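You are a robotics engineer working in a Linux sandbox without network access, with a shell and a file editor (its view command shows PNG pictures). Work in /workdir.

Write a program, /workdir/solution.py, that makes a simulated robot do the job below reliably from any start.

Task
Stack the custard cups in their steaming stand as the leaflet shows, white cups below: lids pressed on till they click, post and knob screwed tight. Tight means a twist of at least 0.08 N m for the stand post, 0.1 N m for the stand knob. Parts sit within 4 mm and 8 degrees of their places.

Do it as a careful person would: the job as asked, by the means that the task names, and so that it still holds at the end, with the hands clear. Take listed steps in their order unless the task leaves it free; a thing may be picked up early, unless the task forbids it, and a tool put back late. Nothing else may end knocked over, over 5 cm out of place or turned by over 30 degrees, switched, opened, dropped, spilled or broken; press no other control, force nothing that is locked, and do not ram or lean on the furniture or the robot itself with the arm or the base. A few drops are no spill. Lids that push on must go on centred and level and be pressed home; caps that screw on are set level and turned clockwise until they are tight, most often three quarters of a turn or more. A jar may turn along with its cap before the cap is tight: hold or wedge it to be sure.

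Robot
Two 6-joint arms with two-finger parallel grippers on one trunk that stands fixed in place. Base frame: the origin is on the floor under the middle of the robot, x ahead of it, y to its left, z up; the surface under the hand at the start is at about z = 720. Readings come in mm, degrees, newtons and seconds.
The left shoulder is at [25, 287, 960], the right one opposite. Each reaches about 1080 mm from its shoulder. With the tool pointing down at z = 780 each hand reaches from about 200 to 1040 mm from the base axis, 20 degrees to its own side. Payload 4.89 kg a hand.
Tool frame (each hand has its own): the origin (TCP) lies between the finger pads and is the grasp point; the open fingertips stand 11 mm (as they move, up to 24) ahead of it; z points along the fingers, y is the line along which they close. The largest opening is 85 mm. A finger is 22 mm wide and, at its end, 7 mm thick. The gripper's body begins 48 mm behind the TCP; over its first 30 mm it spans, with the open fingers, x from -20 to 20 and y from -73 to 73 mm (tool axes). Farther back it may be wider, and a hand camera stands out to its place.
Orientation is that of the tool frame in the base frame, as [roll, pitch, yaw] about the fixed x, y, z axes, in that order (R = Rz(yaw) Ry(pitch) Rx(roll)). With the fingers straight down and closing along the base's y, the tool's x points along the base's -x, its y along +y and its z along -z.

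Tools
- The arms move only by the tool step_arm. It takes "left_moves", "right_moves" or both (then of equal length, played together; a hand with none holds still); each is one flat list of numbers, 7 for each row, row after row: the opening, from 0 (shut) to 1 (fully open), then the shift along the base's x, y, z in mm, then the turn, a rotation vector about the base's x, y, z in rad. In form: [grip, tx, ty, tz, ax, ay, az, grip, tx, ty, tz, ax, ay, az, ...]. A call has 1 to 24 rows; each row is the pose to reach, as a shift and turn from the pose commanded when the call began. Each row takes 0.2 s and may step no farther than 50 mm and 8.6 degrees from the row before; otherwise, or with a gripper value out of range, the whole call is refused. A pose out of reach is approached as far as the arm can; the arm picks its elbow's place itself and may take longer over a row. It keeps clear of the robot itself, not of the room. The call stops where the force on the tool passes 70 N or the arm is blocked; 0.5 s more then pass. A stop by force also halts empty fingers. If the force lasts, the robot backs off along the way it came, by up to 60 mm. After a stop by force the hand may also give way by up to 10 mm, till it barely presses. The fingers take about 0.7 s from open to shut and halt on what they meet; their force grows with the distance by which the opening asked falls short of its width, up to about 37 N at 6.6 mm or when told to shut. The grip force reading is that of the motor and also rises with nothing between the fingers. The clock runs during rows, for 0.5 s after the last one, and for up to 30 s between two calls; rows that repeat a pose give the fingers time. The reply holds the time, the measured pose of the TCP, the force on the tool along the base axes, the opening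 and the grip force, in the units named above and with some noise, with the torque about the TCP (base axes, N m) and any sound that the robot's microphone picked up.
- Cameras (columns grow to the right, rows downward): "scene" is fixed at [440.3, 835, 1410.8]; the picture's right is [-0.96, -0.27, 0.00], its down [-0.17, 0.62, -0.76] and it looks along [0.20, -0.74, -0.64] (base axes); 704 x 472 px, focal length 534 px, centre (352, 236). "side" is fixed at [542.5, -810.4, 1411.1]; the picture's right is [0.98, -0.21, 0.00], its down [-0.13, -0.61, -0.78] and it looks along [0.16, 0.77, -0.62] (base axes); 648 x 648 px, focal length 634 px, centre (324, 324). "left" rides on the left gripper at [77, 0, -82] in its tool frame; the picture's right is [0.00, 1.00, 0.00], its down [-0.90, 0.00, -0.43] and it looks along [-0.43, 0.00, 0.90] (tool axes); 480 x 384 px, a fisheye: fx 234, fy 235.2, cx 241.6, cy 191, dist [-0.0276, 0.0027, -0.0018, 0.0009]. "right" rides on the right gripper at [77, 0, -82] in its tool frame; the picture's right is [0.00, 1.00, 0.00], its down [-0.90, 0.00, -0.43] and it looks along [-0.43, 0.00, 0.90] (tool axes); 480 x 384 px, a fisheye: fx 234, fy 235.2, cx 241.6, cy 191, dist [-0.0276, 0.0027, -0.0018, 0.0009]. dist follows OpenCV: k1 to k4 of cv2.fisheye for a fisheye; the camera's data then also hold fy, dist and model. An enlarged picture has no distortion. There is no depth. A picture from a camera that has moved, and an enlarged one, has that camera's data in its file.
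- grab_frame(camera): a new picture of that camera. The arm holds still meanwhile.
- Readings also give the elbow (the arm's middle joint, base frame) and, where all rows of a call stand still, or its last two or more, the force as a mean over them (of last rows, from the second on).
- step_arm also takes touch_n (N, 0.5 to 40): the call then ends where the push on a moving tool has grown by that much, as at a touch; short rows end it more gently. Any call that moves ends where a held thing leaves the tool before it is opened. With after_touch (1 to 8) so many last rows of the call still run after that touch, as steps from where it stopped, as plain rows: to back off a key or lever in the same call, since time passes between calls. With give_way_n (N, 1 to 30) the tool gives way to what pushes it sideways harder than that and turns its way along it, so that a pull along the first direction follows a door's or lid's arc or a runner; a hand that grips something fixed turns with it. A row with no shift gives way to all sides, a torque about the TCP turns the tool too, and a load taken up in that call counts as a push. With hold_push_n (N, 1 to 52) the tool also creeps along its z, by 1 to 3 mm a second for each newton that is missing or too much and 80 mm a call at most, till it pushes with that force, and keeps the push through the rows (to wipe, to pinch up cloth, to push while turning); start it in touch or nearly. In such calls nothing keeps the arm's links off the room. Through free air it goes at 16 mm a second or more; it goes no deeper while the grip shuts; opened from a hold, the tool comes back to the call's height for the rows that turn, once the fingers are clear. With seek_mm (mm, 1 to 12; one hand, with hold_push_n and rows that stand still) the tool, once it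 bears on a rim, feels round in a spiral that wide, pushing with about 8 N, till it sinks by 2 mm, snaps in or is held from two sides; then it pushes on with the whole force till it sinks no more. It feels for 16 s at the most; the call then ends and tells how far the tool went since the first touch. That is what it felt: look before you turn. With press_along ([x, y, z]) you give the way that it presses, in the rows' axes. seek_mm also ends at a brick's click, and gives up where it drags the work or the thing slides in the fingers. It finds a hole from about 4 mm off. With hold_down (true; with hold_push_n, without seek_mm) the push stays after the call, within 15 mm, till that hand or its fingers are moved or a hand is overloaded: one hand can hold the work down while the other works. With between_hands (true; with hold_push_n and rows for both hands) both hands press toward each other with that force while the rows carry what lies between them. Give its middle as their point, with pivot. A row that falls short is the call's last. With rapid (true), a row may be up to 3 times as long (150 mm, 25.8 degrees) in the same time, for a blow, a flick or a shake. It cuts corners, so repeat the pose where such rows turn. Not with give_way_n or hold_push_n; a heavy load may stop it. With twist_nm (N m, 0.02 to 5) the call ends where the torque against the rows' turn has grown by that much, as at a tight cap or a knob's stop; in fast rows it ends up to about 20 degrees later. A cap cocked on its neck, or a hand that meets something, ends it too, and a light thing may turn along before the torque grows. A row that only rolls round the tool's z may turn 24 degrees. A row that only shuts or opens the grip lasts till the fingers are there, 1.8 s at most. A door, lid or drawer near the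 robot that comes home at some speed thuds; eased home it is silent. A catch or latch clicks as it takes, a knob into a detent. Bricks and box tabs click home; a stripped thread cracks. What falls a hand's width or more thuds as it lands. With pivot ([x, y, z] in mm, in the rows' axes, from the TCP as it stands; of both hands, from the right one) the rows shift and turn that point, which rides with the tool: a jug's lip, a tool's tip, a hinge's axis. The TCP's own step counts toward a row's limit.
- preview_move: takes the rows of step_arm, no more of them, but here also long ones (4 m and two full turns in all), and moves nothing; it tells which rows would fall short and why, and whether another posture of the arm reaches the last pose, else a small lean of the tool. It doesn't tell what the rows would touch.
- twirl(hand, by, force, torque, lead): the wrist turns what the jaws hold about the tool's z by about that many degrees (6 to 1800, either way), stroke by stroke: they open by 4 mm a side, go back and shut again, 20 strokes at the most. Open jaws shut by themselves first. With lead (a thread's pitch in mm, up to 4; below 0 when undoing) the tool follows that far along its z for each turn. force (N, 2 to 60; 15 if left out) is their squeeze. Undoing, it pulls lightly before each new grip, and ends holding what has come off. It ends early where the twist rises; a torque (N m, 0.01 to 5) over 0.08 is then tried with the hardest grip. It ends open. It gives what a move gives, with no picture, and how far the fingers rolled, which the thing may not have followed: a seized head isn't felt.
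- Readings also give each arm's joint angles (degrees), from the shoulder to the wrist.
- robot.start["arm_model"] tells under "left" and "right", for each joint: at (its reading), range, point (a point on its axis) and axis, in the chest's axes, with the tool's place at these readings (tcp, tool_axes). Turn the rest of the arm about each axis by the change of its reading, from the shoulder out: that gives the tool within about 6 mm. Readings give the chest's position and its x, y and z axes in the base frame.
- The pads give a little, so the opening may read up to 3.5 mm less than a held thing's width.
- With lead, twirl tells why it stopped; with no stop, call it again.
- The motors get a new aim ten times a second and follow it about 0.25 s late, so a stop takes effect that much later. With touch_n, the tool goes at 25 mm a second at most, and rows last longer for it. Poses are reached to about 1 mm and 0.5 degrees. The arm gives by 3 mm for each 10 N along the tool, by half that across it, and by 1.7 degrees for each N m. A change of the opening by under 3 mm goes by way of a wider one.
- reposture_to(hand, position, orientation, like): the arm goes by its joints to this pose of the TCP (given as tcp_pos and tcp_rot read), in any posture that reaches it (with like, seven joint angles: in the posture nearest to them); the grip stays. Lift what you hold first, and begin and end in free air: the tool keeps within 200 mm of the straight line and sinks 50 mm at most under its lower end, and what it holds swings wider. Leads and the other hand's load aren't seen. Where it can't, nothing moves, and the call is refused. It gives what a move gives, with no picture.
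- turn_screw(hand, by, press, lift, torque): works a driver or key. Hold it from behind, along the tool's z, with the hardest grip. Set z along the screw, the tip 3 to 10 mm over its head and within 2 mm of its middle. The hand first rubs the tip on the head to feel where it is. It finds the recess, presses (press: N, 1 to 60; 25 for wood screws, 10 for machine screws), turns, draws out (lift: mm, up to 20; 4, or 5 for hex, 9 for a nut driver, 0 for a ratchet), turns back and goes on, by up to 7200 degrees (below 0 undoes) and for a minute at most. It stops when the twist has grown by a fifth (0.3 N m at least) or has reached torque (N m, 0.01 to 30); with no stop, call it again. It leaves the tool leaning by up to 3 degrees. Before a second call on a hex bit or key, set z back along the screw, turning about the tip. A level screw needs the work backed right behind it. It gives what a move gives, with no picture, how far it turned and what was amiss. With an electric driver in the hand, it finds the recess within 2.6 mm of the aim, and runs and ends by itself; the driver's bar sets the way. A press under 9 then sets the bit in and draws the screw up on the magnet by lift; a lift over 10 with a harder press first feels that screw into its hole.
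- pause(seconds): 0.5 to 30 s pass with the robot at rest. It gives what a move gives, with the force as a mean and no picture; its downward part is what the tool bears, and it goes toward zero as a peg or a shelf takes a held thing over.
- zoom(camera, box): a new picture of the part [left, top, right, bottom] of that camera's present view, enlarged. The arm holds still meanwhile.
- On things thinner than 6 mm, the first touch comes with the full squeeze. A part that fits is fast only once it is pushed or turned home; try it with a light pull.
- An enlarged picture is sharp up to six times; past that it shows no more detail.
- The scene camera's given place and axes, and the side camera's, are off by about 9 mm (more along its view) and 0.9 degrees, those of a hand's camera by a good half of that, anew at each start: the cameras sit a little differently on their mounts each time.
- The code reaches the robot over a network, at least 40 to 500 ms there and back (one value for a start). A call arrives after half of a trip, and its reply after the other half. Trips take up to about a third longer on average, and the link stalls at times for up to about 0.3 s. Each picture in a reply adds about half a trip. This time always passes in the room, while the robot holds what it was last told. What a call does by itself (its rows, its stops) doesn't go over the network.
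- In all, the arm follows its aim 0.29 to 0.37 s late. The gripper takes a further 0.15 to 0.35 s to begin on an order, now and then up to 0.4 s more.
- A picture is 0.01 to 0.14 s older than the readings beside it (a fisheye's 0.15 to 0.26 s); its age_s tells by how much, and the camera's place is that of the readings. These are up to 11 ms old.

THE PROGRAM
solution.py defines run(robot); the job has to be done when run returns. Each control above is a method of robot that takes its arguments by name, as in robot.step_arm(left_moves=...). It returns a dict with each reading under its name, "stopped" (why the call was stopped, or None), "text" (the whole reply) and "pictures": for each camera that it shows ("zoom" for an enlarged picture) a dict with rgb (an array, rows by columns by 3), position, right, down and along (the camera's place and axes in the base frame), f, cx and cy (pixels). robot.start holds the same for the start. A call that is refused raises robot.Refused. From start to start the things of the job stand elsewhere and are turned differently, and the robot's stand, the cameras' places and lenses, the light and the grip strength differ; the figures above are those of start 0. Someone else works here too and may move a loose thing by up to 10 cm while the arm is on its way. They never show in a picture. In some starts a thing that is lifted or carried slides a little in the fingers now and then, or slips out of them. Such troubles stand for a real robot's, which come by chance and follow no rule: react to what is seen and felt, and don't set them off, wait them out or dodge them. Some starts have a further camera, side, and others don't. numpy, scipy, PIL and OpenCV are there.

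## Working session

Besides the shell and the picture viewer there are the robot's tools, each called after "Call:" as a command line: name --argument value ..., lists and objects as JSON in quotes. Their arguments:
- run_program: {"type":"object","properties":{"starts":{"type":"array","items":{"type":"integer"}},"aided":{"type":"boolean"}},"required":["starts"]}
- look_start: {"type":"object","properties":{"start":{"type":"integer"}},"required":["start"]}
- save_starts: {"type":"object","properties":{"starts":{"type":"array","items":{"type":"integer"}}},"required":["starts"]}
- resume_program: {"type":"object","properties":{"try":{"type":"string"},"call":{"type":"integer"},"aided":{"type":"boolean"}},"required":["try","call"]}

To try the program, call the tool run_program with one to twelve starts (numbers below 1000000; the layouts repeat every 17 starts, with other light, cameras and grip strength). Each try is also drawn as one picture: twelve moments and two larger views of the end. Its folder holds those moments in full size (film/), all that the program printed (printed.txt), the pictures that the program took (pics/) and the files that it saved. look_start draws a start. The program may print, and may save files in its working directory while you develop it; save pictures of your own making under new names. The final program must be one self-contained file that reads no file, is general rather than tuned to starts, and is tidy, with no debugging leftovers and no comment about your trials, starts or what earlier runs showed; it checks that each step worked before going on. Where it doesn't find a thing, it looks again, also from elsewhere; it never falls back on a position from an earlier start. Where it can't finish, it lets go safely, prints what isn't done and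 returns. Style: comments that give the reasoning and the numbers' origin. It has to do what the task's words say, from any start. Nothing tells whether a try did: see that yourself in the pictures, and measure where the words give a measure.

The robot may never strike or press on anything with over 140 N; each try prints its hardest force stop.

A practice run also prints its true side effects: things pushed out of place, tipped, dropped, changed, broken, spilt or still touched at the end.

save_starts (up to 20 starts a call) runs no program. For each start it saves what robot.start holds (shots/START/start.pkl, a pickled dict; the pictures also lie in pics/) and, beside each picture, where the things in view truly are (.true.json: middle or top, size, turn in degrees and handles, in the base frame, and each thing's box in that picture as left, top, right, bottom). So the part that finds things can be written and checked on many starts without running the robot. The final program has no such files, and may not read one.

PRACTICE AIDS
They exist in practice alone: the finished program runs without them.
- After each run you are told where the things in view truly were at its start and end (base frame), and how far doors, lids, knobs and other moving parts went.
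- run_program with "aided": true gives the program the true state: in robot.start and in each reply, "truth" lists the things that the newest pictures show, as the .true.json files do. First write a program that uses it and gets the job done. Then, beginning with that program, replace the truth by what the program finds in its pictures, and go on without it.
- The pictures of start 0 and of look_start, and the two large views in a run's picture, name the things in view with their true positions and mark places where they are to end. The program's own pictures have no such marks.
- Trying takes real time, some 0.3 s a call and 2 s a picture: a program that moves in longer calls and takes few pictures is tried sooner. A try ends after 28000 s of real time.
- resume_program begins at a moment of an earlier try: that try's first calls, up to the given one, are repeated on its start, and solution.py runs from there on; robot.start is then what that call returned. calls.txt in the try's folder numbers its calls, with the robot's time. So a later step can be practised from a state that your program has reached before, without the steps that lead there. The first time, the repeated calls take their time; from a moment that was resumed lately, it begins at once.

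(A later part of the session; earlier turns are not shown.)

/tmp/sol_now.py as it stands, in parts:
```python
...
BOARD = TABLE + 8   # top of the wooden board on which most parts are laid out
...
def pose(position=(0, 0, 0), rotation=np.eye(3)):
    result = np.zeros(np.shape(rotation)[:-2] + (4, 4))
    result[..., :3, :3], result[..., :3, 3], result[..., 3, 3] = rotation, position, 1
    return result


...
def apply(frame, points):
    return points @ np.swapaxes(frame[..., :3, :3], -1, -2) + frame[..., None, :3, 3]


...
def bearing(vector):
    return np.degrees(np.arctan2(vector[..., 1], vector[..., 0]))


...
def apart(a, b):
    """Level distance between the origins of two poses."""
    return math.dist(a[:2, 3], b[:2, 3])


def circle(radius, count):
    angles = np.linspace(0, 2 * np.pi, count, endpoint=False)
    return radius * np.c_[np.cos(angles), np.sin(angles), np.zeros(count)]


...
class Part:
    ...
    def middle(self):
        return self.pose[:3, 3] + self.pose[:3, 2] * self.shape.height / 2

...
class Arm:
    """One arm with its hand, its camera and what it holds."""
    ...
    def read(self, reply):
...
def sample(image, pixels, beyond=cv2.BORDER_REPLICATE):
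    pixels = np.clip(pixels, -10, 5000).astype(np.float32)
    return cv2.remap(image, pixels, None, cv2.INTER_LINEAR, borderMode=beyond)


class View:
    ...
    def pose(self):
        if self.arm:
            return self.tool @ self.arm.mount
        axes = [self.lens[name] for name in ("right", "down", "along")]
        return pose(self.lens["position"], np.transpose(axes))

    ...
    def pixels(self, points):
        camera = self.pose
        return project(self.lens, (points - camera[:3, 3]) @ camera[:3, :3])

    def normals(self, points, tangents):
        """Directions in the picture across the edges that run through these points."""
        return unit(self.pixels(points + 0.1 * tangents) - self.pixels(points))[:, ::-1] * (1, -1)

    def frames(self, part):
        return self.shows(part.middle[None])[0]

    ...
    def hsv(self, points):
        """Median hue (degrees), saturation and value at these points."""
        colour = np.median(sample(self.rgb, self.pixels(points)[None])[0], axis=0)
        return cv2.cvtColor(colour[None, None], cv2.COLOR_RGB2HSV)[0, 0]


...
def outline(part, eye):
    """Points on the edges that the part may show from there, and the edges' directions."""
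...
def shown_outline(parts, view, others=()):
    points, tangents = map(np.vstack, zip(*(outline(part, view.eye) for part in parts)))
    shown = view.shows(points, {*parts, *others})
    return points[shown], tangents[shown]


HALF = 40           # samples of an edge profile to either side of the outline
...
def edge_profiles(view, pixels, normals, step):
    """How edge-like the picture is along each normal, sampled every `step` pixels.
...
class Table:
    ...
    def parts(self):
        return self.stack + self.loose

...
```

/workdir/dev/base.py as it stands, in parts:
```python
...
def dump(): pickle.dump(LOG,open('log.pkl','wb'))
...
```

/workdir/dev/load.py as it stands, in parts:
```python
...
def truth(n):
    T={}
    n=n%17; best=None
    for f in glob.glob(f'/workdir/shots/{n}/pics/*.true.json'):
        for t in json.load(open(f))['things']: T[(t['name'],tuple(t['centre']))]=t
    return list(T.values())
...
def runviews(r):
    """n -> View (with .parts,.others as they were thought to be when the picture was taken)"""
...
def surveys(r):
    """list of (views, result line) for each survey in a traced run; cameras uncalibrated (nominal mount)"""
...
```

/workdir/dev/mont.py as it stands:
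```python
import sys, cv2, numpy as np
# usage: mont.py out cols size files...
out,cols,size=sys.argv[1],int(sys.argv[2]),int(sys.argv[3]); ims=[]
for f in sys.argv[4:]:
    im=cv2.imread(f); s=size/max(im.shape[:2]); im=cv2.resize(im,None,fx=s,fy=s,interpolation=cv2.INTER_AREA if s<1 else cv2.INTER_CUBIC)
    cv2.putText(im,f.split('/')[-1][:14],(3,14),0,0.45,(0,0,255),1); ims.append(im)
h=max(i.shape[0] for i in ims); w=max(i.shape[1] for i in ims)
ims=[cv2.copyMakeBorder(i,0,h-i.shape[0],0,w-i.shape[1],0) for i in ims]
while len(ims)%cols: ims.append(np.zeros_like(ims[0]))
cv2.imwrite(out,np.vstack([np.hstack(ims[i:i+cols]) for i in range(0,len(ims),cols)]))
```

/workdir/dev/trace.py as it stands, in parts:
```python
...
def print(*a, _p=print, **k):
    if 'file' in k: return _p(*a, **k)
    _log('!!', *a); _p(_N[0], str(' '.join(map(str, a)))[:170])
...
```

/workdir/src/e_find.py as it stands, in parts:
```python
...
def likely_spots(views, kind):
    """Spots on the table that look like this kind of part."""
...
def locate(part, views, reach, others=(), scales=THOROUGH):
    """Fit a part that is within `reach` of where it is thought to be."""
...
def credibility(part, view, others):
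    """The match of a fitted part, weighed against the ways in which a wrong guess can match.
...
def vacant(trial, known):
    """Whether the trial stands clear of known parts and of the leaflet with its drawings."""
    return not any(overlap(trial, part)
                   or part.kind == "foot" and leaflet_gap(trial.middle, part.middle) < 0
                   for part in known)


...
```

```bash
cd /workdir; grep -E 'survey|chart' runs/019_start121/trace.txt | grep '<' | sed -E 's/t[0-9.]+y[-0-9.]+//g; s/ +/ /g' | cut -c1-900; awk '$1>=130 && $1<=262' runs/019_start121/trace.txt | grep -E 'seek|!!|> hunt|> close_in|> take' | cut -c1-140 | (head -12; echo ...; tail -9); echo; awk '$1>=92' runs/019_start129/trace.txt | grep -E 'seek|fit|!!|> hunt|> close_in' | cut -c1-140 | head -24
```

```text
 31 120.3 < survey [pierced foot@[875.6 39.3 732.2]q0.38,tier@[ 897.1 -143.7 734.6]q0.31,tier@[881.8 246.5 729.8]q0.31,cover@[677.1 466.9 728.5]q0.29,teal lid@[661.1 -82.8 731.3]q0.43,teal lid@[ 653.4 -303. 731.7]q0.42,teal lid@[ 759.3 -407.9 729.6]q0.39,yellow lid@[656.5 72.4 732.9]q0.43,yellow lid@[ 636.3 -194.7 734.5]q0.43,yellow lid@[631.6 217. 731.8]q0.38,brown cup@[1052.7 -269.1 729.8]q0.40,white cup@[741.6 111.3 731.7]q0.34,brown cup@[745.1 -92.7 733. ]q0.34,brown cup@[738.5 17.6 732.1]q0.34,white cup@[738.7 203.2 730.8]q0.31,post@[ 914. -326.5 734.2]q0.37,knob@[ 842. -368. 728.]q0.00]
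 58 215.1 < chart [pierced foot@[876.8 40. 728. ]q0.37,tier@[ 898. -147.1 728. ]q0.32,tier@[882.6 247.4 728. ]q0.34,cover@[677.2 465.2 728. ]q0.32,teal lid@[663.1 -86.4 728. ]q0.41,teal lid@[ 655.6 -306.4 728. ]q0.42,teal lid@[ 760.5 -409.5 728.1]q0.40,yellow lid@[657.3 71.6 730.9]q0.43,yellow lid@[ 638.2 -198.2 728. ]q0.43,yellow lid@[633.6 215.7 728. ]q0.43,brown cup@[1056.3 -272. 720. ]q0.41,white cup@[740.9 112.1 730.7]q0.36,brown cup@[745.4 -97.5 728. ]q0.35,brown cup@[739.9 18.8 730.7]q0.35,white cup@[740.2 204.5 728. ]q0.35,post@[ 916.7 -329.7 728. ]q0.37,knob@[ 842. -368. 728.]q0.00]
 137  523.9 > take [white cup@[740.2 204.5 728. ]t0.0y0.0q0.35] [876.7  20.8 748.1] 34
 137  523.9 > close_in plan(left,white cup@[740.2 204.5 728. ]t0.0y0.0q0.35,0,350,4.6)
 139  528.8       seek 1 20 cup@[739.9 205.1 727.5]t0.2y0.0q0.35 d [-0.3  0.7 -0.5]
 141  533.0       seek 2 4 cup@[739.9 205.2 727. ]t0.0y0.0q0.35 d [ 0.1 -0.1 -1. ]
 152  558.9 > hunt white cup@[850.   66.9 728. ]t0.0y-1.2q0.00
 154  562.8       seek 1 60 cup@[794.   71.6 753.5]t6.3y0.4q0.19 d [-57.8   3.4  25.4]
 156  568.3       seek 1 60 cup@[790.4  69.4 738.7]t0.0y-179.8q0.21 d [-5.9  3.5 -9.4]
 169  606.1       seek 1 60 cup@[790.3 100.9 751.1]t20.4y-1.3q0.14 d [-25.1 -59.8  21.8]
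 171  611.0       seek 1 60 cup@[857.  136.  758.6]t4.1y0.2q0.14 d [ 16.  -63.   30.5]
 173  616.1       seek 1 60 cup@[833.  277.3 745.1]t96.1y178.9q0.09 d [-27.4 -18.7  -5.6]
 178  632.6       seek 1 60 cup@[667.8  -6.6 721.2]t9.0y-0.6q0.36 d [ 5.   1.8 -7.1]
 180  639.0       seek 1 60 cup@[ 637.3 -344.6  757.2]t85.1y0.6q0.25 d [-2.5  0.9 10.4]
...

  92  280.2       fit 1 1 foot@[927.7 190.  729.2]t0.0y0.0q0.46 d [-0.1  0.3  1.2]
  92  280.2       seek 2 4 foot@[927.8 189.9 729.1]t0.1y-0.0q0.44 d [-0.1  0.2  1.1]
  92  280.2       fit 1 2 pierced foot@[927.8 189.9 728. ]t0.0y-0.0q0.39 d [-0. -0.  0.]
  97  291.2 > close_in plan(left,post@[ 602.5 -351.7  728. ]t0.0y0.0q0.31,20,280,4.2)
 100  297.9       seek 1 20 post@[ 624.1 -282.8  735.8]t89.7y-0.2q0.14 d [ 21.4  -2.6 -63.4]
 100  297.9 !! Setback with 1 parts stacked: the post is not where it was seen
 102  302.3 > hunt post@[ 602.5 -351.7  728. ]t0.0y0.0q0.31
 106  313.3       seek 1 60 post@[ 620.4 -374.9  738. ]t90.1y1.0q0.34 d [ 16.7  48.2 -61.6]
 106  313.3 > close_in plan(right,post@[ 618.4 -376.1  744.1]t90.1y1.0q0.34,50,80,10.0)
 109  323.2       seek 1 20 post@[ 624.2 -245.5  735.4]t89.9y-0.3q0.15 d [  6.7 -12.4  -8.5]
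 109  323.2 !! Setback with 1 parts stacked: the post is not where it was seen
 111  327.8 > hunt post@[ 618.4 -376.1  744.1]t90.1y1.0q0.34
 113  331.9       seek 1 60 post@[ 617.8 -376.4  744.7]t89.9y1.4q0.34 d [-1.1 -0.3  0.8]
 113  331.9 > close_in plan(right,post@[ 617.8 -376.4  744.7]t89.9y1.4q0.34,50,80,10.0)
 115  341.1       seek 1 20 post@[ 635.4 -231.3  728.4]t89.3y0.2q0.15 d [ 19.6   2.1 -15.7]
 115  341.1 !! Setback with 1 parts stacked: the post is not where it was seen
 117  345.6 > hunt post@[ 617.8 -376.4  744.7]t89.9y1.4q0.34
 119  349.8       seek 1 60 post@[ 617.9 -376.6  745.7]t90.3y1.5q0.33 d [-0.  -0.2  0.5]
 119  349.8 > close_in plan(right,post@[ 617.9 -376.6  745.7]t90.3y1.5q0.33,50,80,10.0)
 121  359.2       seek 1 20 post@[ 635.4 -231.7  728.9]t89.0y-0.0q0.16 d [ 19.3   1.9 -15.1]
 121  359.2 !! Setback with 1 parts stacked: the post is not where it was seen
 121  359.2 !! Not done: stack the post, stack the tier, stack the white cup, stack the white cup, stack the white cup, stack the yellow lid
 125  369.4 !! stacked 1 cpu 119
```

```bash
cd /workdir; python dev/mont.py /tmp/m.png 4 380 $(ls runs/019_start121/pics/0[0-2]*_zoom.png | sed -n '1,3p;7p') $(ls runs/019_start129/pics/0[0-2]*_zoom.png | sed -n '1,2p') runs/019_start129/v0100.jpg runs/019_start129/v0106.jpg; grep -E 'survey|chart' runs/019_start129/trace.txt | grep '<' | grep -o '^ *[0-9]* \|post@[^q]*q....' | tr '\n' ' '
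```

```text
  22  post@[ 612.4 -347.1  727.9]t2.4y0.0q0.32   59  post@[ 612.2 -346.4  727. ]t2.4y0.0q0.32   88  post@[ 602.5 -351.7  728. ]t0.0y0.0q0.31 
```

View /tmp/m.png

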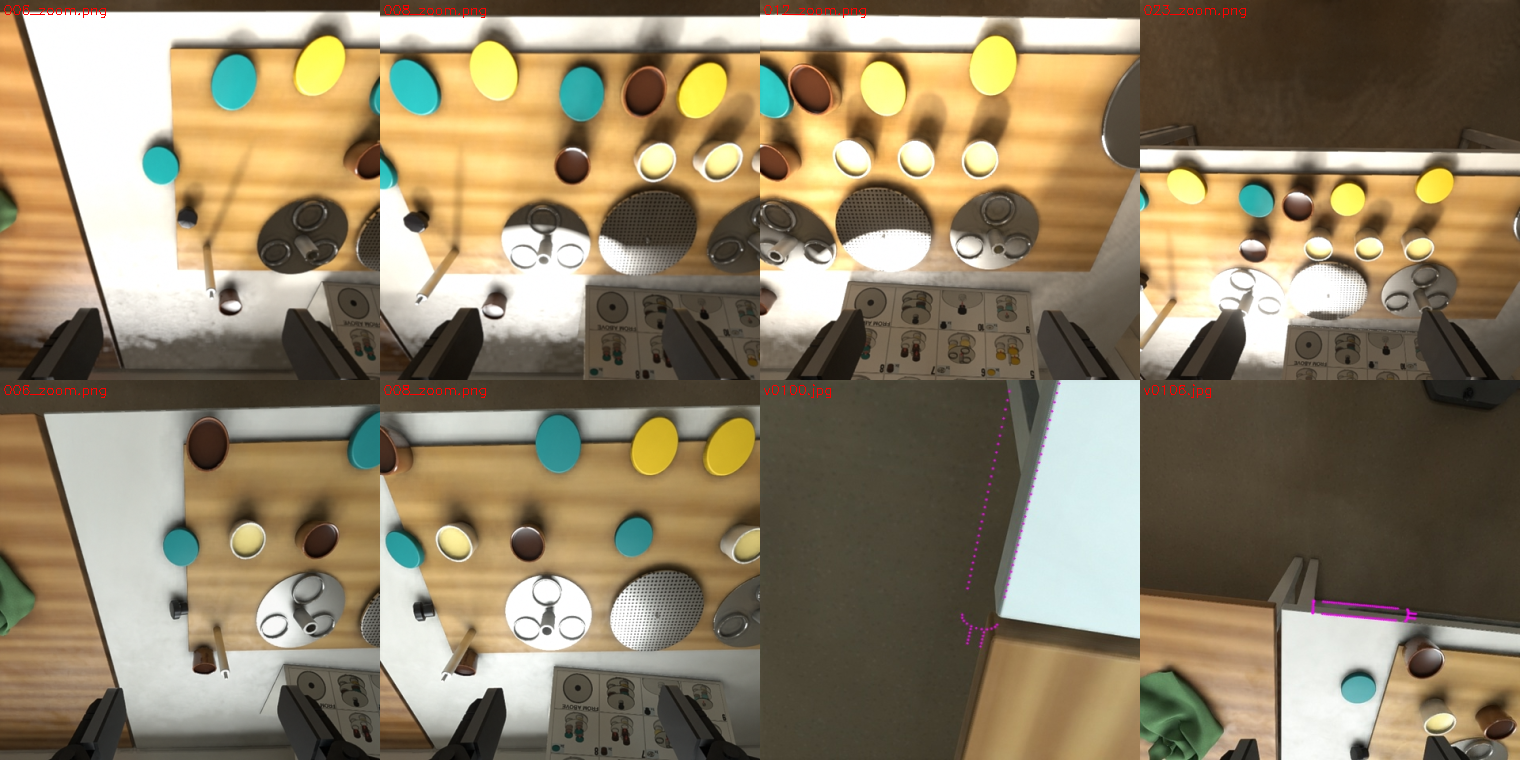

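```bash
cd /workdir; cat > dev/t_col.py <<'E'
exec(open('/workdir/dev/load.py').read())
import re
rows=[]
for r in sorted(glob.glob('/workdir/runs/01[6-9]_*')):
    r=os.path.basename(r); n=int(r.split('start')[1])
    T=[t for t in truth(n) if 'custard' in t['name']]
    try: vs,line=surveys(r)[0][:2]
    except Exception as e: continue
    known=[Part(k,pose(np.array(p.split(),float))) for k,p in re.findall(r'(\w+)@\[([^\]]*)\]',line)]
    def feats(p,v):
        top=v.hsv(apply(p.pose,circle(10,12)+(0,0,35)))
        rim=v.hsv(apply(p.pose,circle(24.9,24)+(0,0,41.8)))
        return np.r_[top,rim]
    for p in known:
        if p.kind!='cup': continue
        t=min(T,key=lambda t:math.dist(t['centre'][:2],p.middle[:2]))
        if math.dist(t['centre'][:2],p.middle[:2])>15: continue
        rows.append((r,'far',t['name'][0],np.array([feats(p,v) for v in vs if v.frames(p)])))
    for v in runviews(r).values():
        if len(v.parts)!=1 or v.parts[0].kind!='cup': continue
        p=v.parts[0]; t=min(T,key=lambda t:math.dist(t['centre'][:2],p.middle[:2]))
        if math.dist(t['centre'][:2],p.middle[:2])>5: continue
        if locate(p,[v],3) or p.quality<0.28: continue
        rows.append((r,'near',t['name'][0],feats(p,v)[None]))
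pickle.dump(rows,open('/tmp/col.pkl','wb')); print(len(rows))
E
timeout 570 python dev/t_col.py; python - <<'E'
import pickle,numpy as np, matplotlib
E
python - <<'E'
import pickle,numpy as np
np.set_printoptions(precision=2,suppress=True,linewidth=200)
rows=pickle.load(open('/tmp/col.pkl','rb'))
for d in ('far','near'):
  for c in 'vc':
    F=np.vstack([r[3] for r in rows if r[1]==d and r[2]==c]); print(d,c,len(F)); print(np.percentile(F,[0,1,10,50,90,99,100],axis=0).T)
for c in 'vc':
    F=np.array([np.r_[r[3][:,2].min(),np.median(r[3][:,2])] for r in rows if r[1]=='far' and r[2]==c]); print(c,'min/median value',np.percentile(F,[0,1,10,50,90,99,100],axis=0).T)
E
```

```text
648
far v 503
[[ 36.95  39.71  42.59  47.23  59.55  63.47 318.23]
 [  0.     0.05   0.22   0.43   0.5    0.54   0.57]
 [  0.5    0.54   0.73   0.91   1.     1.     1.  ]
 [ 25.29  29.29  33.19  39.03  49.07  77.51 115.94]
 [  0.02   0.05   0.15   0.28   0.47   0.54   0.59]
 [  0.38   0.44   0.56   0.76   0.95   1.     1.  ]]
far c 431
[[  0.     9.77  17.25  19.84  25.26 185.18 313.29]
 [  0.     0.01   0.1    0.53   0.68   0.71   0.76]
 [  0.13   0.16   0.22   0.32   0.68   0.9    1.  ]
 [  8.33  15.99  21.15  26.62  35.27  53.23 214.83]
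 [  0.01   0.05   0.16   0.46   0.63   0.7    0.82]
 [  0.2    0.23   0.33   0.52   0.77   0.93   0.97]]
near v 209
[[ 39.25  40.5   42.22  47.45  59.65  82.34 112.31]
 [  0.03   0.13   0.22   0.39   0.49   0.54   0.54]
 [  0.5    0.53   0.75   0.92   1.     1.     1.  ]
 [ 21.63  24.29  34.58  42.9   93.16 200.24 202.68]
 [  0.     0.01   0.03   0.09   0.17   0.21   0.22]
 [  0.52   0.55   0.69   0.87   0.99   1.     1.  ]]
near c 201
[[  0.07   7.39  15.96  19.71  27.43 239.23 344.56]
 [  0.     0.     0.06   0.24   0.65   0.69   0.72]
 [  0.1    0.12   0.28   0.46   0.76   0.97   1.  ]
 [  5.47  11.89  17.89  21.54  24.33  33.78  37.49]
 [  0.03   0.05   0.17   0.49   0.65   0.69   0.71]
 [  0.26   0.31   0.49   0.62   0.78   0.92   0.99]]
v min/median value [[0.5  0.51 0.65 0.78 0.96 1.   1.  ]
 [0.52 0.55 0.77 0.91 1.   1.   1.  ]]
c min/median value [[0.13 0.15 0.2  0.25 0.51 0.71 0.73]
 [0.15 0.16 0.23 0.31 0.64 0.78 0.81]]Traceback (most recent call last):
  File "<stdin>", line 1, in <module>
ModuleNotFoundError: No module named 'matplotlib'
```

```bash
cd /workdir; python - <<'E'
s=open('dev/t_col.py').read()
s=s.replace("""        top=v.hsv(apply(p.pose,circle(10,12)+(0,0,35)))
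        rim=v.hsv(apply(p.pose,circle(24.9,24)+(0,0,41.8)))
        return np.r_[top,rim]""","""        pts=np.vstack([circle(r,24)+(0,0,z) for r,z in ((6,35),(12,35),(18,35),(22,40),(24.9,41.8))])
        return cv2.cvtColor(sample(v.rgb,v.pixels(apply(p.pose,pts))[None]),cv2.COLOR_RGB2HSV)[0]""")
s=s.replace("        if p.kind!='cup': continue\n","        if p.kind=='lid': rows.append((r,'lid','l',np.array([cv2.cvtColor(sample(v.rgb,v.pixels(apply(p.pose,circle(10,12)+(0,0,10.4)))[None]),cv2.COLOR_RGB2HSV)[0] for v in vs if v.frames(p)])))\n        if p.kind!='cup': continue\n")
open('dev/t_col.py','w').write(s)
E
timeout 570 python dev/t_col.py; cat > /tmp/c.py <<'E'
import pickle,numpy as np
np.set_printoptions(precision=2,suppress=True,linewidth=200)
rows=pickle.load(open('/tmp/col.pkl','rb'))
P=[0,1,5,50,95,99,100]
for hm,sm in ((28,.3),(30,.25),(26,.2)):
 for d in ('far','near'):
  for c in 'vc':
    R=[r[3].reshape(-1,3) for r in rows if r[1]==d and r[2]==c]
    br=np.array([np.mean(((x[:,0]<hm)|(x[:,0]>340))&(x[:,1]>sm)) for x in R])
    ye=np.array([np.mean((x[:,0]>35)&(x[:,0]<75)&(x[:,1]>.17)) for x in R])
    print(hm,sm,d,c,len(R),'brown',np.percentile(br,P),'yellow',np.percentile(ye,P))
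L=np.array([np.median(r[3].reshape(-1,3),axis=0) for r in rows if r[1]=='lid'])
for m in (L[:,0]<100,L[:,0]>=100): print(m.sum(),np.percentile(L[m],P,axis=0).T)
E
python /tmp/c.py
```

```text
888
28 0.3 far v 119 brown [0.   0.   0.   0.   0.   0.   0.01] yellow [0.5  0.56 0.63 0.79 0.9  0.94 0.96]
28 0.3 far c 119 brown [0.05 0.07 0.1  0.68 0.92 0.93 0.96] yellow [0.   0.   0.   0.   0.07 0.1  0.12]
28 0.3 near v 209 brown [0. 0. 0. 0. 0. 0. 0.] yellow [0.16 0.34 0.41 0.79 0.88 0.96 0.99]
28 0.3 near c 201 brown [0.14 0.15 0.16 0.44 0.97 1.   1.  ] yellow [0. 0. 0. 0. 0. 0. 0.]
30 0.25 far v 119 brown [0.   0.   0.   0.   0.02 0.03 0.04] yellow [0.5  0.56 0.63 0.79 0.9  0.94 0.96]
30 0.25 far c 119 brown [0.05 0.09 0.15 0.74 0.95 0.98 0.99] yellow [0.   0.   0.   0.   0.07 0.1  0.12]
30 0.25 near v 209 brown [0. 0. 0. 0. 0. 0. 0.] yellow [0.16 0.34 0.41 0.79 0.88 0.96 0.99]
30 0.25 near c 201 brown [0.15 0.15 0.17 0.53 0.97 1.   1.  ] yellow [0. 0. 0. 0. 0. 0. 0.]
26 0.2 far v 119 brown [0.   0.   0.   0.   0.   0.   0.01] yellow [0.5  0.56 0.63 0.79 0.9  0.94 0.96]
26 0.2 far c 119 brown [0.06 0.11 0.17 0.72 0.91 0.93 1.  ] yellow [0.   0.   0.   0.   0.07 0.1  0.12]
26 0.2 near v 209 brown [0. 0. 0. 0. 0. 0. 0.] yellow [0.16 0.34 0.41 0.79 0.88 0.96 0.99]
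26 0.2 near c 201 brown [0.15 0.16 0.18 0.62 0.97 0.98 1.  ] yellow [0. 0. 0. 0. 0. 0. 0.]
120 [[42.85 43.56 44.6  47.6  57.32 59.91 60.  ]
 [ 0.48  0.5   0.65  0.79  0.86  0.88  0.9 ]
 [ 0.7   0.72  0.74  0.89  1.    1.    1.  ]]
120 [[171.2  172.31 173.66 177.9  183.98 187.58 188.74]
 [  0.37   0.46   0.52   0.67   0.81   0.82   0.84]
 [  0.4    0.4    0.43   0.58   0.74   0.83   0.9 ]]
```

```bash
cd /workdir; python - <<'E'
import pickle,numpy as np
np.set_printoptions(precision=2,suppress=True,linewidth=200)
rows=pickle.load(open('/tmp/col.pkl','rb')); P=[0,1,5,50,95,99,100]
for d in ('far','near'):
  for c in 'vc':
    R=[r[3].reshape(-1,5,24,3)[:,[1,4]].reshape(-1,3) for r in rows if r[1]==d and r[2]==c]
    br=np.array([np.mean((x[:,0]<28)&(x[:,1]>.2)) for x in R]); ye=np.array([np.mean((x[:,0]>35)&(x[:,0]<75)&(x[:,1]>.2)) for x in R])
    print(d,c,np.percentile(br,P),np.percentile(ye,P),np.percentile(br/(ye+.01),P))
E
cat > dev/t_post2.py <<'E'
exec(open('/workdir/dev/load.py').read())
import re
def cred2(part, view, others):
    points, tangents = shown_outline([part], view, others)
    if len(points) < 12: return 0.0
    pixels = view.pixels(points); normals=view.normals(points, tangents)
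    match = edge_profiles(view, pixels, normals, 0.5)
    match = match[:, HALF - 2:HALF + 3].max(1)
    outward=normals*np.sign((normals*(pixels - view.pixels(part.middle))).sum(1,keepdims=True))
    octants = bearing(outward) // 45
    sides = sorted(match[octants == octant].mean() for octant in set(octants))
    quality = (part.quality + np.mean(sides[:max(1, len(sides) // 2)])) / 2
    return quality * min(1, 2.5 * len(points) / len(outline(part, view.eye)[0]))
for r in sorted(glob.glob('/workdir/runs/01[89]_*'))[int(sys.argv[1])::2]:
    r=os.path.basename(r); n=int(r.split('start')[1])
    true=[t for t in truth(n) if 'post' in t['name']][0]['centre'][:2]
    vs,line=surveys(r)[0][:2]
    known=[Part(k,pose(np.array(p.split(),float))) for k,p in re.findall(r'(\w+)@\[([^\]]*)\]',line) if k not in('knob','post')]
    tr=[t for t in (Part('post',pose((*s,BOARD))) for s in likely_spots(vs,'post')[:60]) if vacant(t,known) and any(v.frames(t) for v in vs)][:7]
    out=[]
    for i,t in enumerate(tr):
        showing=[v for v in vs if v.frames(t)]; arm=min(showing,key=lambda v:apart(v.pose,t.pose)).arm; showing=[v for v in showing if v.arm is arm]
        locate(t,showing,8,known)
        out.append((math.dist(t.middle[:2],true)<20,i,t.quality,np.mean([credibility(t,v,known) for v in showing]),np.mean([cred2(t,v,known) for v in showing]),len(showing)))
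    g=[o for o in out if o[0]]; b=[o for o in out if not o[0]]
    print(r,'real',g and (g[0][1],np.array(g[0][2:])),'false',np.max([o[2:5] for o in b],axis=0),flush=True)
E
(timeout 500 python dev/t_post2.py 0 > /tmp/p0 & timeout 500 python dev/t_post2.py 1 > /tmp/p1; wait); sort /tmp/p0 /tmp/p1 | sed 's/array//'
```

```text
far v [0.   0.   0.   0.   0.   0.02 0.05] [0.38 0.41 0.48 0.65 0.79 0.89 0.91] [0.   0.   0.   0.   0.01 0.02 0.09]
far c [0.02 0.06 0.21 0.69 0.88 0.89 1.  ] [0.   0.   0.   0.01 0.1  0.16 0.21] [  2.01   2.17   4.18  27.03  87.5   88.99 100.  ]
near v [0. 0. 0. 0. 0. 0. 0.] [0.   0.13 0.21 0.5  0.54 0.7  0.71] [0. 0. 0. 0. 0. 0. 0.]
near c [0.17 0.17 0.21 0.62 0.96 1.   1.  ] [0. 0. 0. 0. 0. 0. 0.] [ 16.67  16.67  20.83  62.5   95.83 100.   100.  ]
018_start102 real (0, ([0.34, 0.35, 0.31, 4.  ])) false [0.23 0.22 0.16]
018_start104 real (0, ([0.36, 0.38, 0.35, 4.  ])) false [0.29 0.3  0.24]
018_start107 real (0, ([0.35, 0.33, 0.33, 4.  ])) false [0.28 0.27 0.26]
018_start110 real (0, ([0.33, 0.34, 0.3 , 4.  ])) false [0.27 0.26 0.21]
018_start112 real (0, ([0.31, 0.28, 0.31, 4.  ])) false [0.25 0.24 0.19]
018_start113 real (0, ([0.31, 0.37, 0.32, 4.  ])) false [0.3  0.33 0.23]
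018_start114 real (0, ([0.38, 0.41, 0.36, 4.  ])) false [0.26 0.25 0.19]
018_start115 real (0, ([0.36, 0.39, 0.35, 4.  ])) false [0.27 0.27 0.22]
018_start116 real (0, ([0.36, 0.39, 0.32, 4.  ])) false [0.29 0.3  0.25]
018_start117 real (0, ([0.39, 0.42, 0.36, 4.  ])) false [0.27 0.27 0.21]
018_start118 real (0, ([0.38, 0.41, 0.36, 4.  ])) false [0.3  0.29 0.23]
018_start119 real (0, ([0.4 , 0.42, 0.37, 4.  ])) false [0.25 0.24 0.17]
019_start120 real (0, ([0.36, 0.39, 0.32, 4.  ])) false [0.32 0.33 0.26]
019_start121 real (0, ([0.35, 0.38, 0.33, 6.  ])) false [0.28 0.28 0.22]
019_start122 real (0, ([0.31, 0.34, 0.26, 6.  ])) false [0.3  0.3  0.26]
019_start123 real (0, ([0.29, 0.25, 0.28, 4.  ])) false [0.26 0.25 0.2 ]
019_start124 real (0, ([0.35, 0.31, 0.34, 4.  ])) false [0.26 0.25 0.19]
019_start125 real (0, ([0.37, 0.34, 0.34, 4.  ])) false [0.29 0.27 0.31]
019_start126 real (0, ([0.37, 0.4 , 0.33, 4.  ])) false [0.24 0.23 0.18]
019_start127 real (0, ([0.4 , 0.43, 0.37, 4.  ])) false [0.31 0.31 0.25]
019_start128 real (0, ([0.26, 0.32, 0.25, 4.  ])) false [0.31 0.31 0.26]
019_start129 real (0, ([0.31, 0.26, 0.27, 4.  ])) false [0.31 0.33 0.28]
019_start130 real (0, ([0.41, 0.43, 0.37, 3.  ])) false [0.26 0.27 0.22]
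019_start134 real (0, ([0.4 , 0.42, 0.38, 4.  ])) false [0.26 0.26 0.21]
```

```bash
cd /workdir; awk '$1>=98 && $1<=108' runs/019_start124/trace.txt | cut -c1-175 | grep -v '> lower\|< lower'; awk '$1>=108 && $1<=185' runs/019_start124/trace.txt | grep -E 'seek|> hunt|> close_in|> stack' | cut -c1-120 | (head -3; echo; tail -5); echo; awk '$1>=188 && $1<=197' runs/019_start125/trace.txt | cut -c1-175; grep -E '^19[23]\b' runs/019_start125/calls.txt | cut -c1-200
```

```text
  98  386.5     step_arm r 6r g18 {'touch_n': 4} [870.1 138.3 841.6] F [-1.7 -1.1 -1.4] T [-0.06, 0.07, -0.02] o 24.2 19.1 stopped in row 4 (right hand): TOUCH 
  99  388.7     step_arm r 2r g18 {'touch_n': 4} [870.  138.3 820.6] F [-1.2 -0.8 -1.5] T [0.0, 0.03, -0.03] o 24.2 19.6 stopped in row 1 (right hand): TOUCH 
 100  390.1     step_arm r 2r g18 {'touch_n': 4} [869.9 138.4 820.3] F [-1.1 -1.4 -2.2] T [0.01, 0.01, 0.0] o 24.2 19.5 stopped in row 1 (right hand): TOUCH 
 101  410.3     step_arm r 6r g18 {'hold_push_n': 8, 'seek_mm': 3} [868.8 133.9 798.6] F [-0.4 -1.8  5. ] T [0.01, -0.04, 0.14] o 24.2 19.9  {'the right tool went since the fi
 102  411.8     step_arm r 2r g18 {'touch_n': 4} [869.4 134.  798.5] F [0.  0.6 1. ] T [-0.02, 0.04, -0.05] o 24.2 19.0 stopped in row 2 (right hand): TOUCH 
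 102  411.8 > sight_load right
 103  411.8       fit 1 1 tier@[876.2 136.3 743.8]t0.3y-59.9q0.26 d [0.2 0.2 0. ]
 103  411.8       fit 1 1 tier@[876.3 136.6 743.8]t0.3y-59.8q0.26 d [-1.1 -0.7  2.7]
 103  411.8 < seat True
 104  415.1     step_arm r 3r g42  [869.3 134.  798.5] F [-0.1 -0.1  0.1] T [0.01, 0.0, 0.0] o 41.4 0.0  
 105  417.6     step_arm r 8r g42  [870.1 133.3 998.9] F [-0.4 -0.4  0. ] T [0.01, -0.01, 0.0] o 41.4 0.0  
 105  417.6 > check right tier@[876.3 136.6 743.8]t0.3y-59.8q0.26 [878.4 141.5 744.1] 0
 106  417.6       fit 1 1 tier@[876.5 137.3 743.5]t0.6y-179.6q0.32 d [-0.1  0.   0.2]
 106  417.6 !! Setback with 2 parts stacked: the tier does not sit in its place
 106  417.6 > recover
 106  417.6 > free_hand
 107  420.7     step_arm r 3r g51  [870.1 133.3 998.8] F [-0.2 -0.   0.1] T [0.0, -0.01, 0.0] o 51.9 0.0  
 108  422.7     step_arm r 5r g51  [ 869.8  134.1 1047.7] F [-0.3 -0.6 -0.3] T [0.0, -0.02, -0.01] o 51.9 0.0  
 108  422.7 > hunt tier@[876.3 136.6 743.8]t0.3y-59.8q0.26
 108  422.7 > hunt tier@[876.3 136.6 743.8]t0.3y-59.8q0.26
 113  436.7       seek 1 60 tier@[876.3 136.5 744.3]t0.2y-59.9q0.30 d [ 0.1 -0.1  0.5]
 115  453.1       seek 1 60 tier@[876.  136.5 744.4]t0.1y-179.8q0.30 d [-2.4 -5.   0.3]


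 188  527.3     step_arm l 5r g76  [552.9 141.8 860. ] F [-0.7 -0.3  0.2] T [-0.05, 0.0, -0.03] o 76.1 0.0  
 188  527.3 > check left yellow lid@[553.6 142.5 781.6]t0.2y-9.4q0.48 [552.5 142.9 782.1] 0
 189  527.3       fit 1 1 lid@[553.4 142.3 781.7]t1.0y0.6q0.43 d [ 0.8 -0.6 -0.4]
 189  527.3 > stack_next
 189  527.3 > take [yellow lid@[273.3 340.3 728. ]t0.0y0.0q0.44] [473.1 189.2 782.1] 33
 189  527.3 > close_in plan(right,yellow lid@[273.3 340.3 728. ]t0.0y0.0q0.44,20,120,4.8)
 190  530.6     step_arm l 11r g76  [ 539.7  247.  1080.7] F [0.2 0.2 0.1] T [-0.02, 0.01, -0.02] o 76.1 0.1  
 191  533.6     step_arm l 11r g76  [ 500.7  560.2 1080.8] F [ 0.5 -0.9  0.1] T [-0.01, 0.0, 0.01] o 76.1 0.1  
 192  538.3     step_arm r 18r g76  [ 342.5   64.6 1079.1] F [-0.1 -0.2 -0.1] T [0.0, -0.03, -0.02] o 76.0 0.0  
 193  541.4     step_arm r 17r g76  [275.5 335.2 978.9] F [ 0.8 -0.7  0.4] T [0.01, -0.01, -0.01] o 76.0 0.0  {'right hand out of reach, approached as far as the arm can': 'ro
 193  541.4 !! Setback with 8 parts stacked: the right arm was stopped: it fell short of its goal
 193  541.4 > recover
 193  541.4 > free_hand
 194  543.2     step_arm r 3r g85  [275.5 335.2 978.9] F [0.1 0.  0.1] T [0.01, -0.01, -0.04] o 85.1 0.0  
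 195  545.0     step_arm r 5r g85  [ 275.5  335.4 1028.9] F [-0.6  0.4 -1.2] T [0.05, 0.01, 0.0] o 85.1 0.0  
 195  545.0 > hunt yellow lid@[273.3 340.3 728. ]t0.0y0.0q0.44
 196  548.6     step_arm r 14r g85  [ 392.7 -132.3 1079. ] F [ 0.5 -0.1  0.1] T [0.0, 0.04, -0.03] o 85.1 0.1  
 197  551.9     step_arm r 13r g85  [ 499.2 -559.8 1079.7] F [-0.2  0.3 -0.3] T [0.0, -0.01, -0.01] o 85.1 0.1  
192 538.3 s step_arm
193 541.4 s step_arm
```

```bash
cd /workdir; awk '$1==193' runs/019_start125/trace.txt | head -1 | cut -c130-420; awk '$1>=197 && $1<=215' runs/019_start125/trace.txt | grep -E 'close_in|seek' | cut -c1-120; grep -l 'out of reach' runs/01[6-9]*/trace.txt; awk '$1>=84 && $1<=97' runs/019_start124/trace.txt | grep -E 'fit|seek' | cut -c1-120; python - <<'E'
exec(open('/workdir/dev/load.py').read())
class R: start=pickle.load(open('/workdir/shots/6/start.pkl','rb'))
a=Arm(R,'right'); print(a.base,a.home)
E
```

```text
 reach, approached as far as the arm can': 'row 12 (row 12: the arm would meet the other arm; short by 38.0 mm and 0.0 degrees)'}
 199  557.1       seek 1 60 lid@[273.6 340.6 726. ]t2.9y0.0q0.44 d [ 0.   0.4 -2. ]
 199  557.1 > close_in plan(right,yellow lid@[273.6 340.6 726. ]t2.9y0.0q0.44,20,150,5.0)
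 203  571.8       seek 1 20 lid@[272.8 341.1 728.3]t0.8y-0.0q0.44 d [-0.6  0.5  2.3]
 205  573.7       seek 2 4 lid@[272.8 341.1 728.3]t0.2y-0.1q0.45 d [ 0.2 -0.2  0.3]
 206  576.5 < close_in True
runs/019_start125/trace.txt
  86  348.9       seek 1 20 tier@[883.3 -68.6 727.6]t0.5y-60.2q0.36 d [-0.2 -0.6 -0.4]
  86  348.9       fit 1 1 tier@[883.1 -68.6 728. ]t0.0y-59.9q0.34 d [-0.2 -0.   0. ]
  88  355.9       fit 1 1 tier@[883.1 -68.4 727.7]t0.7y-60.7q0.34 d [ 0.   0.1 -0.1]
  88  355.9       seek 2 4 tier@[883.2 -68.5 727.4]t0.7y-60.6q0.36 d [-0.2  0.2 -0.6]
  88  355.9       fit 1 2 tier@[882.9 -68.5 728. ]t0.0y-60.1q0.33 d [-0.3 -0.1  0. ]
  93  373.8       fit 2 1 pierced foot@[878.4 141.5 728. ]t0.0y0.0q0.29 d [-0.8  0.6  0. ]
  95  377.0       fit 1 1 tier@[880.3 139.1 920.5]t0.6y-61.9q0.31 d [-0.1 -0.1 -0. ]
  95  377.0       fit 1 1 tier@[880.  139.1 920.4]t0.3y-61.6q0.31 d [ 0.7 -0.  -0.6]
[  59.8 -419.9  959.8] [ 500. -560. 1080.]
```

```bash
cd /workdir; cat dev/t_even.py | head -50; ls dev
```

```text
exec(open('/workdir/dev/load.py').read())
from multiprocessing import Pool
import re
def job(a):
    r,n,kind,reach,tag=a; v=runviews(r)[n]; p=v.parts[0]; others=list(v.others)
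    if kind!=p.kind:
        if tag=='wrong': others.append(p)
        p=Part(kind,pose((*p.middle[:2],BOARD)))
    s=seek(p,[v],reach,others)
    return r,n,kind,tag,s.pose,s.quality
A=[]
for r in [os.path.basename(x) for x in sorted(glob.glob('runs/01[56]*'))]:
    seen={}
    for l in open(f'runs/{r}/trace.txt'):
        m=re.search(r'seek 1 (\d+) (\w+)@',l)
        if m:
            n=int(l.split()[0]); k=m[2]; reach=int(m[1])
            if reach==60:
                A.append((r,n,k,60,'hunt'))
                if k not in('cup','knob'): A.append((r,n,'cup',60,'wrong'))
                if k!='knob' and n%2: A.append((r,n,'knob',60,'wrong'))
            elif k in('cup','knob','post') or n%3==0: A.append((r,n,k,20,'close')) if r.startswith('016') or n%2 else 0
print(len(A),flush=True)
R=Pool(2).map(job,A,1); pickle.dump(R,open('/tmp/even.pkl','wb'))
base.py
build.sh
e1.py
e2.py
e3.py
e4.py
e5.py
e6.py
fit2.py
fitx.py
layouts.pkl
load.py
mk_layouts.py
mk_sets.py
mock.py
mont.py
probe.py
raw.py
show.sh
sm.py
t_cal.py
t_col.py
t_cover.py
t_dims.py
t_even.py
t_even2.py
t_even3.py
t_find.py
t_held.py
t_knob.py
t_knob2.py
t_level.py
t_nov.py
t_plan.py
t_post.py
t_post2.py
t_route.py
t_seek.py
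t_sets.py
t_spots.py
trace.py
```

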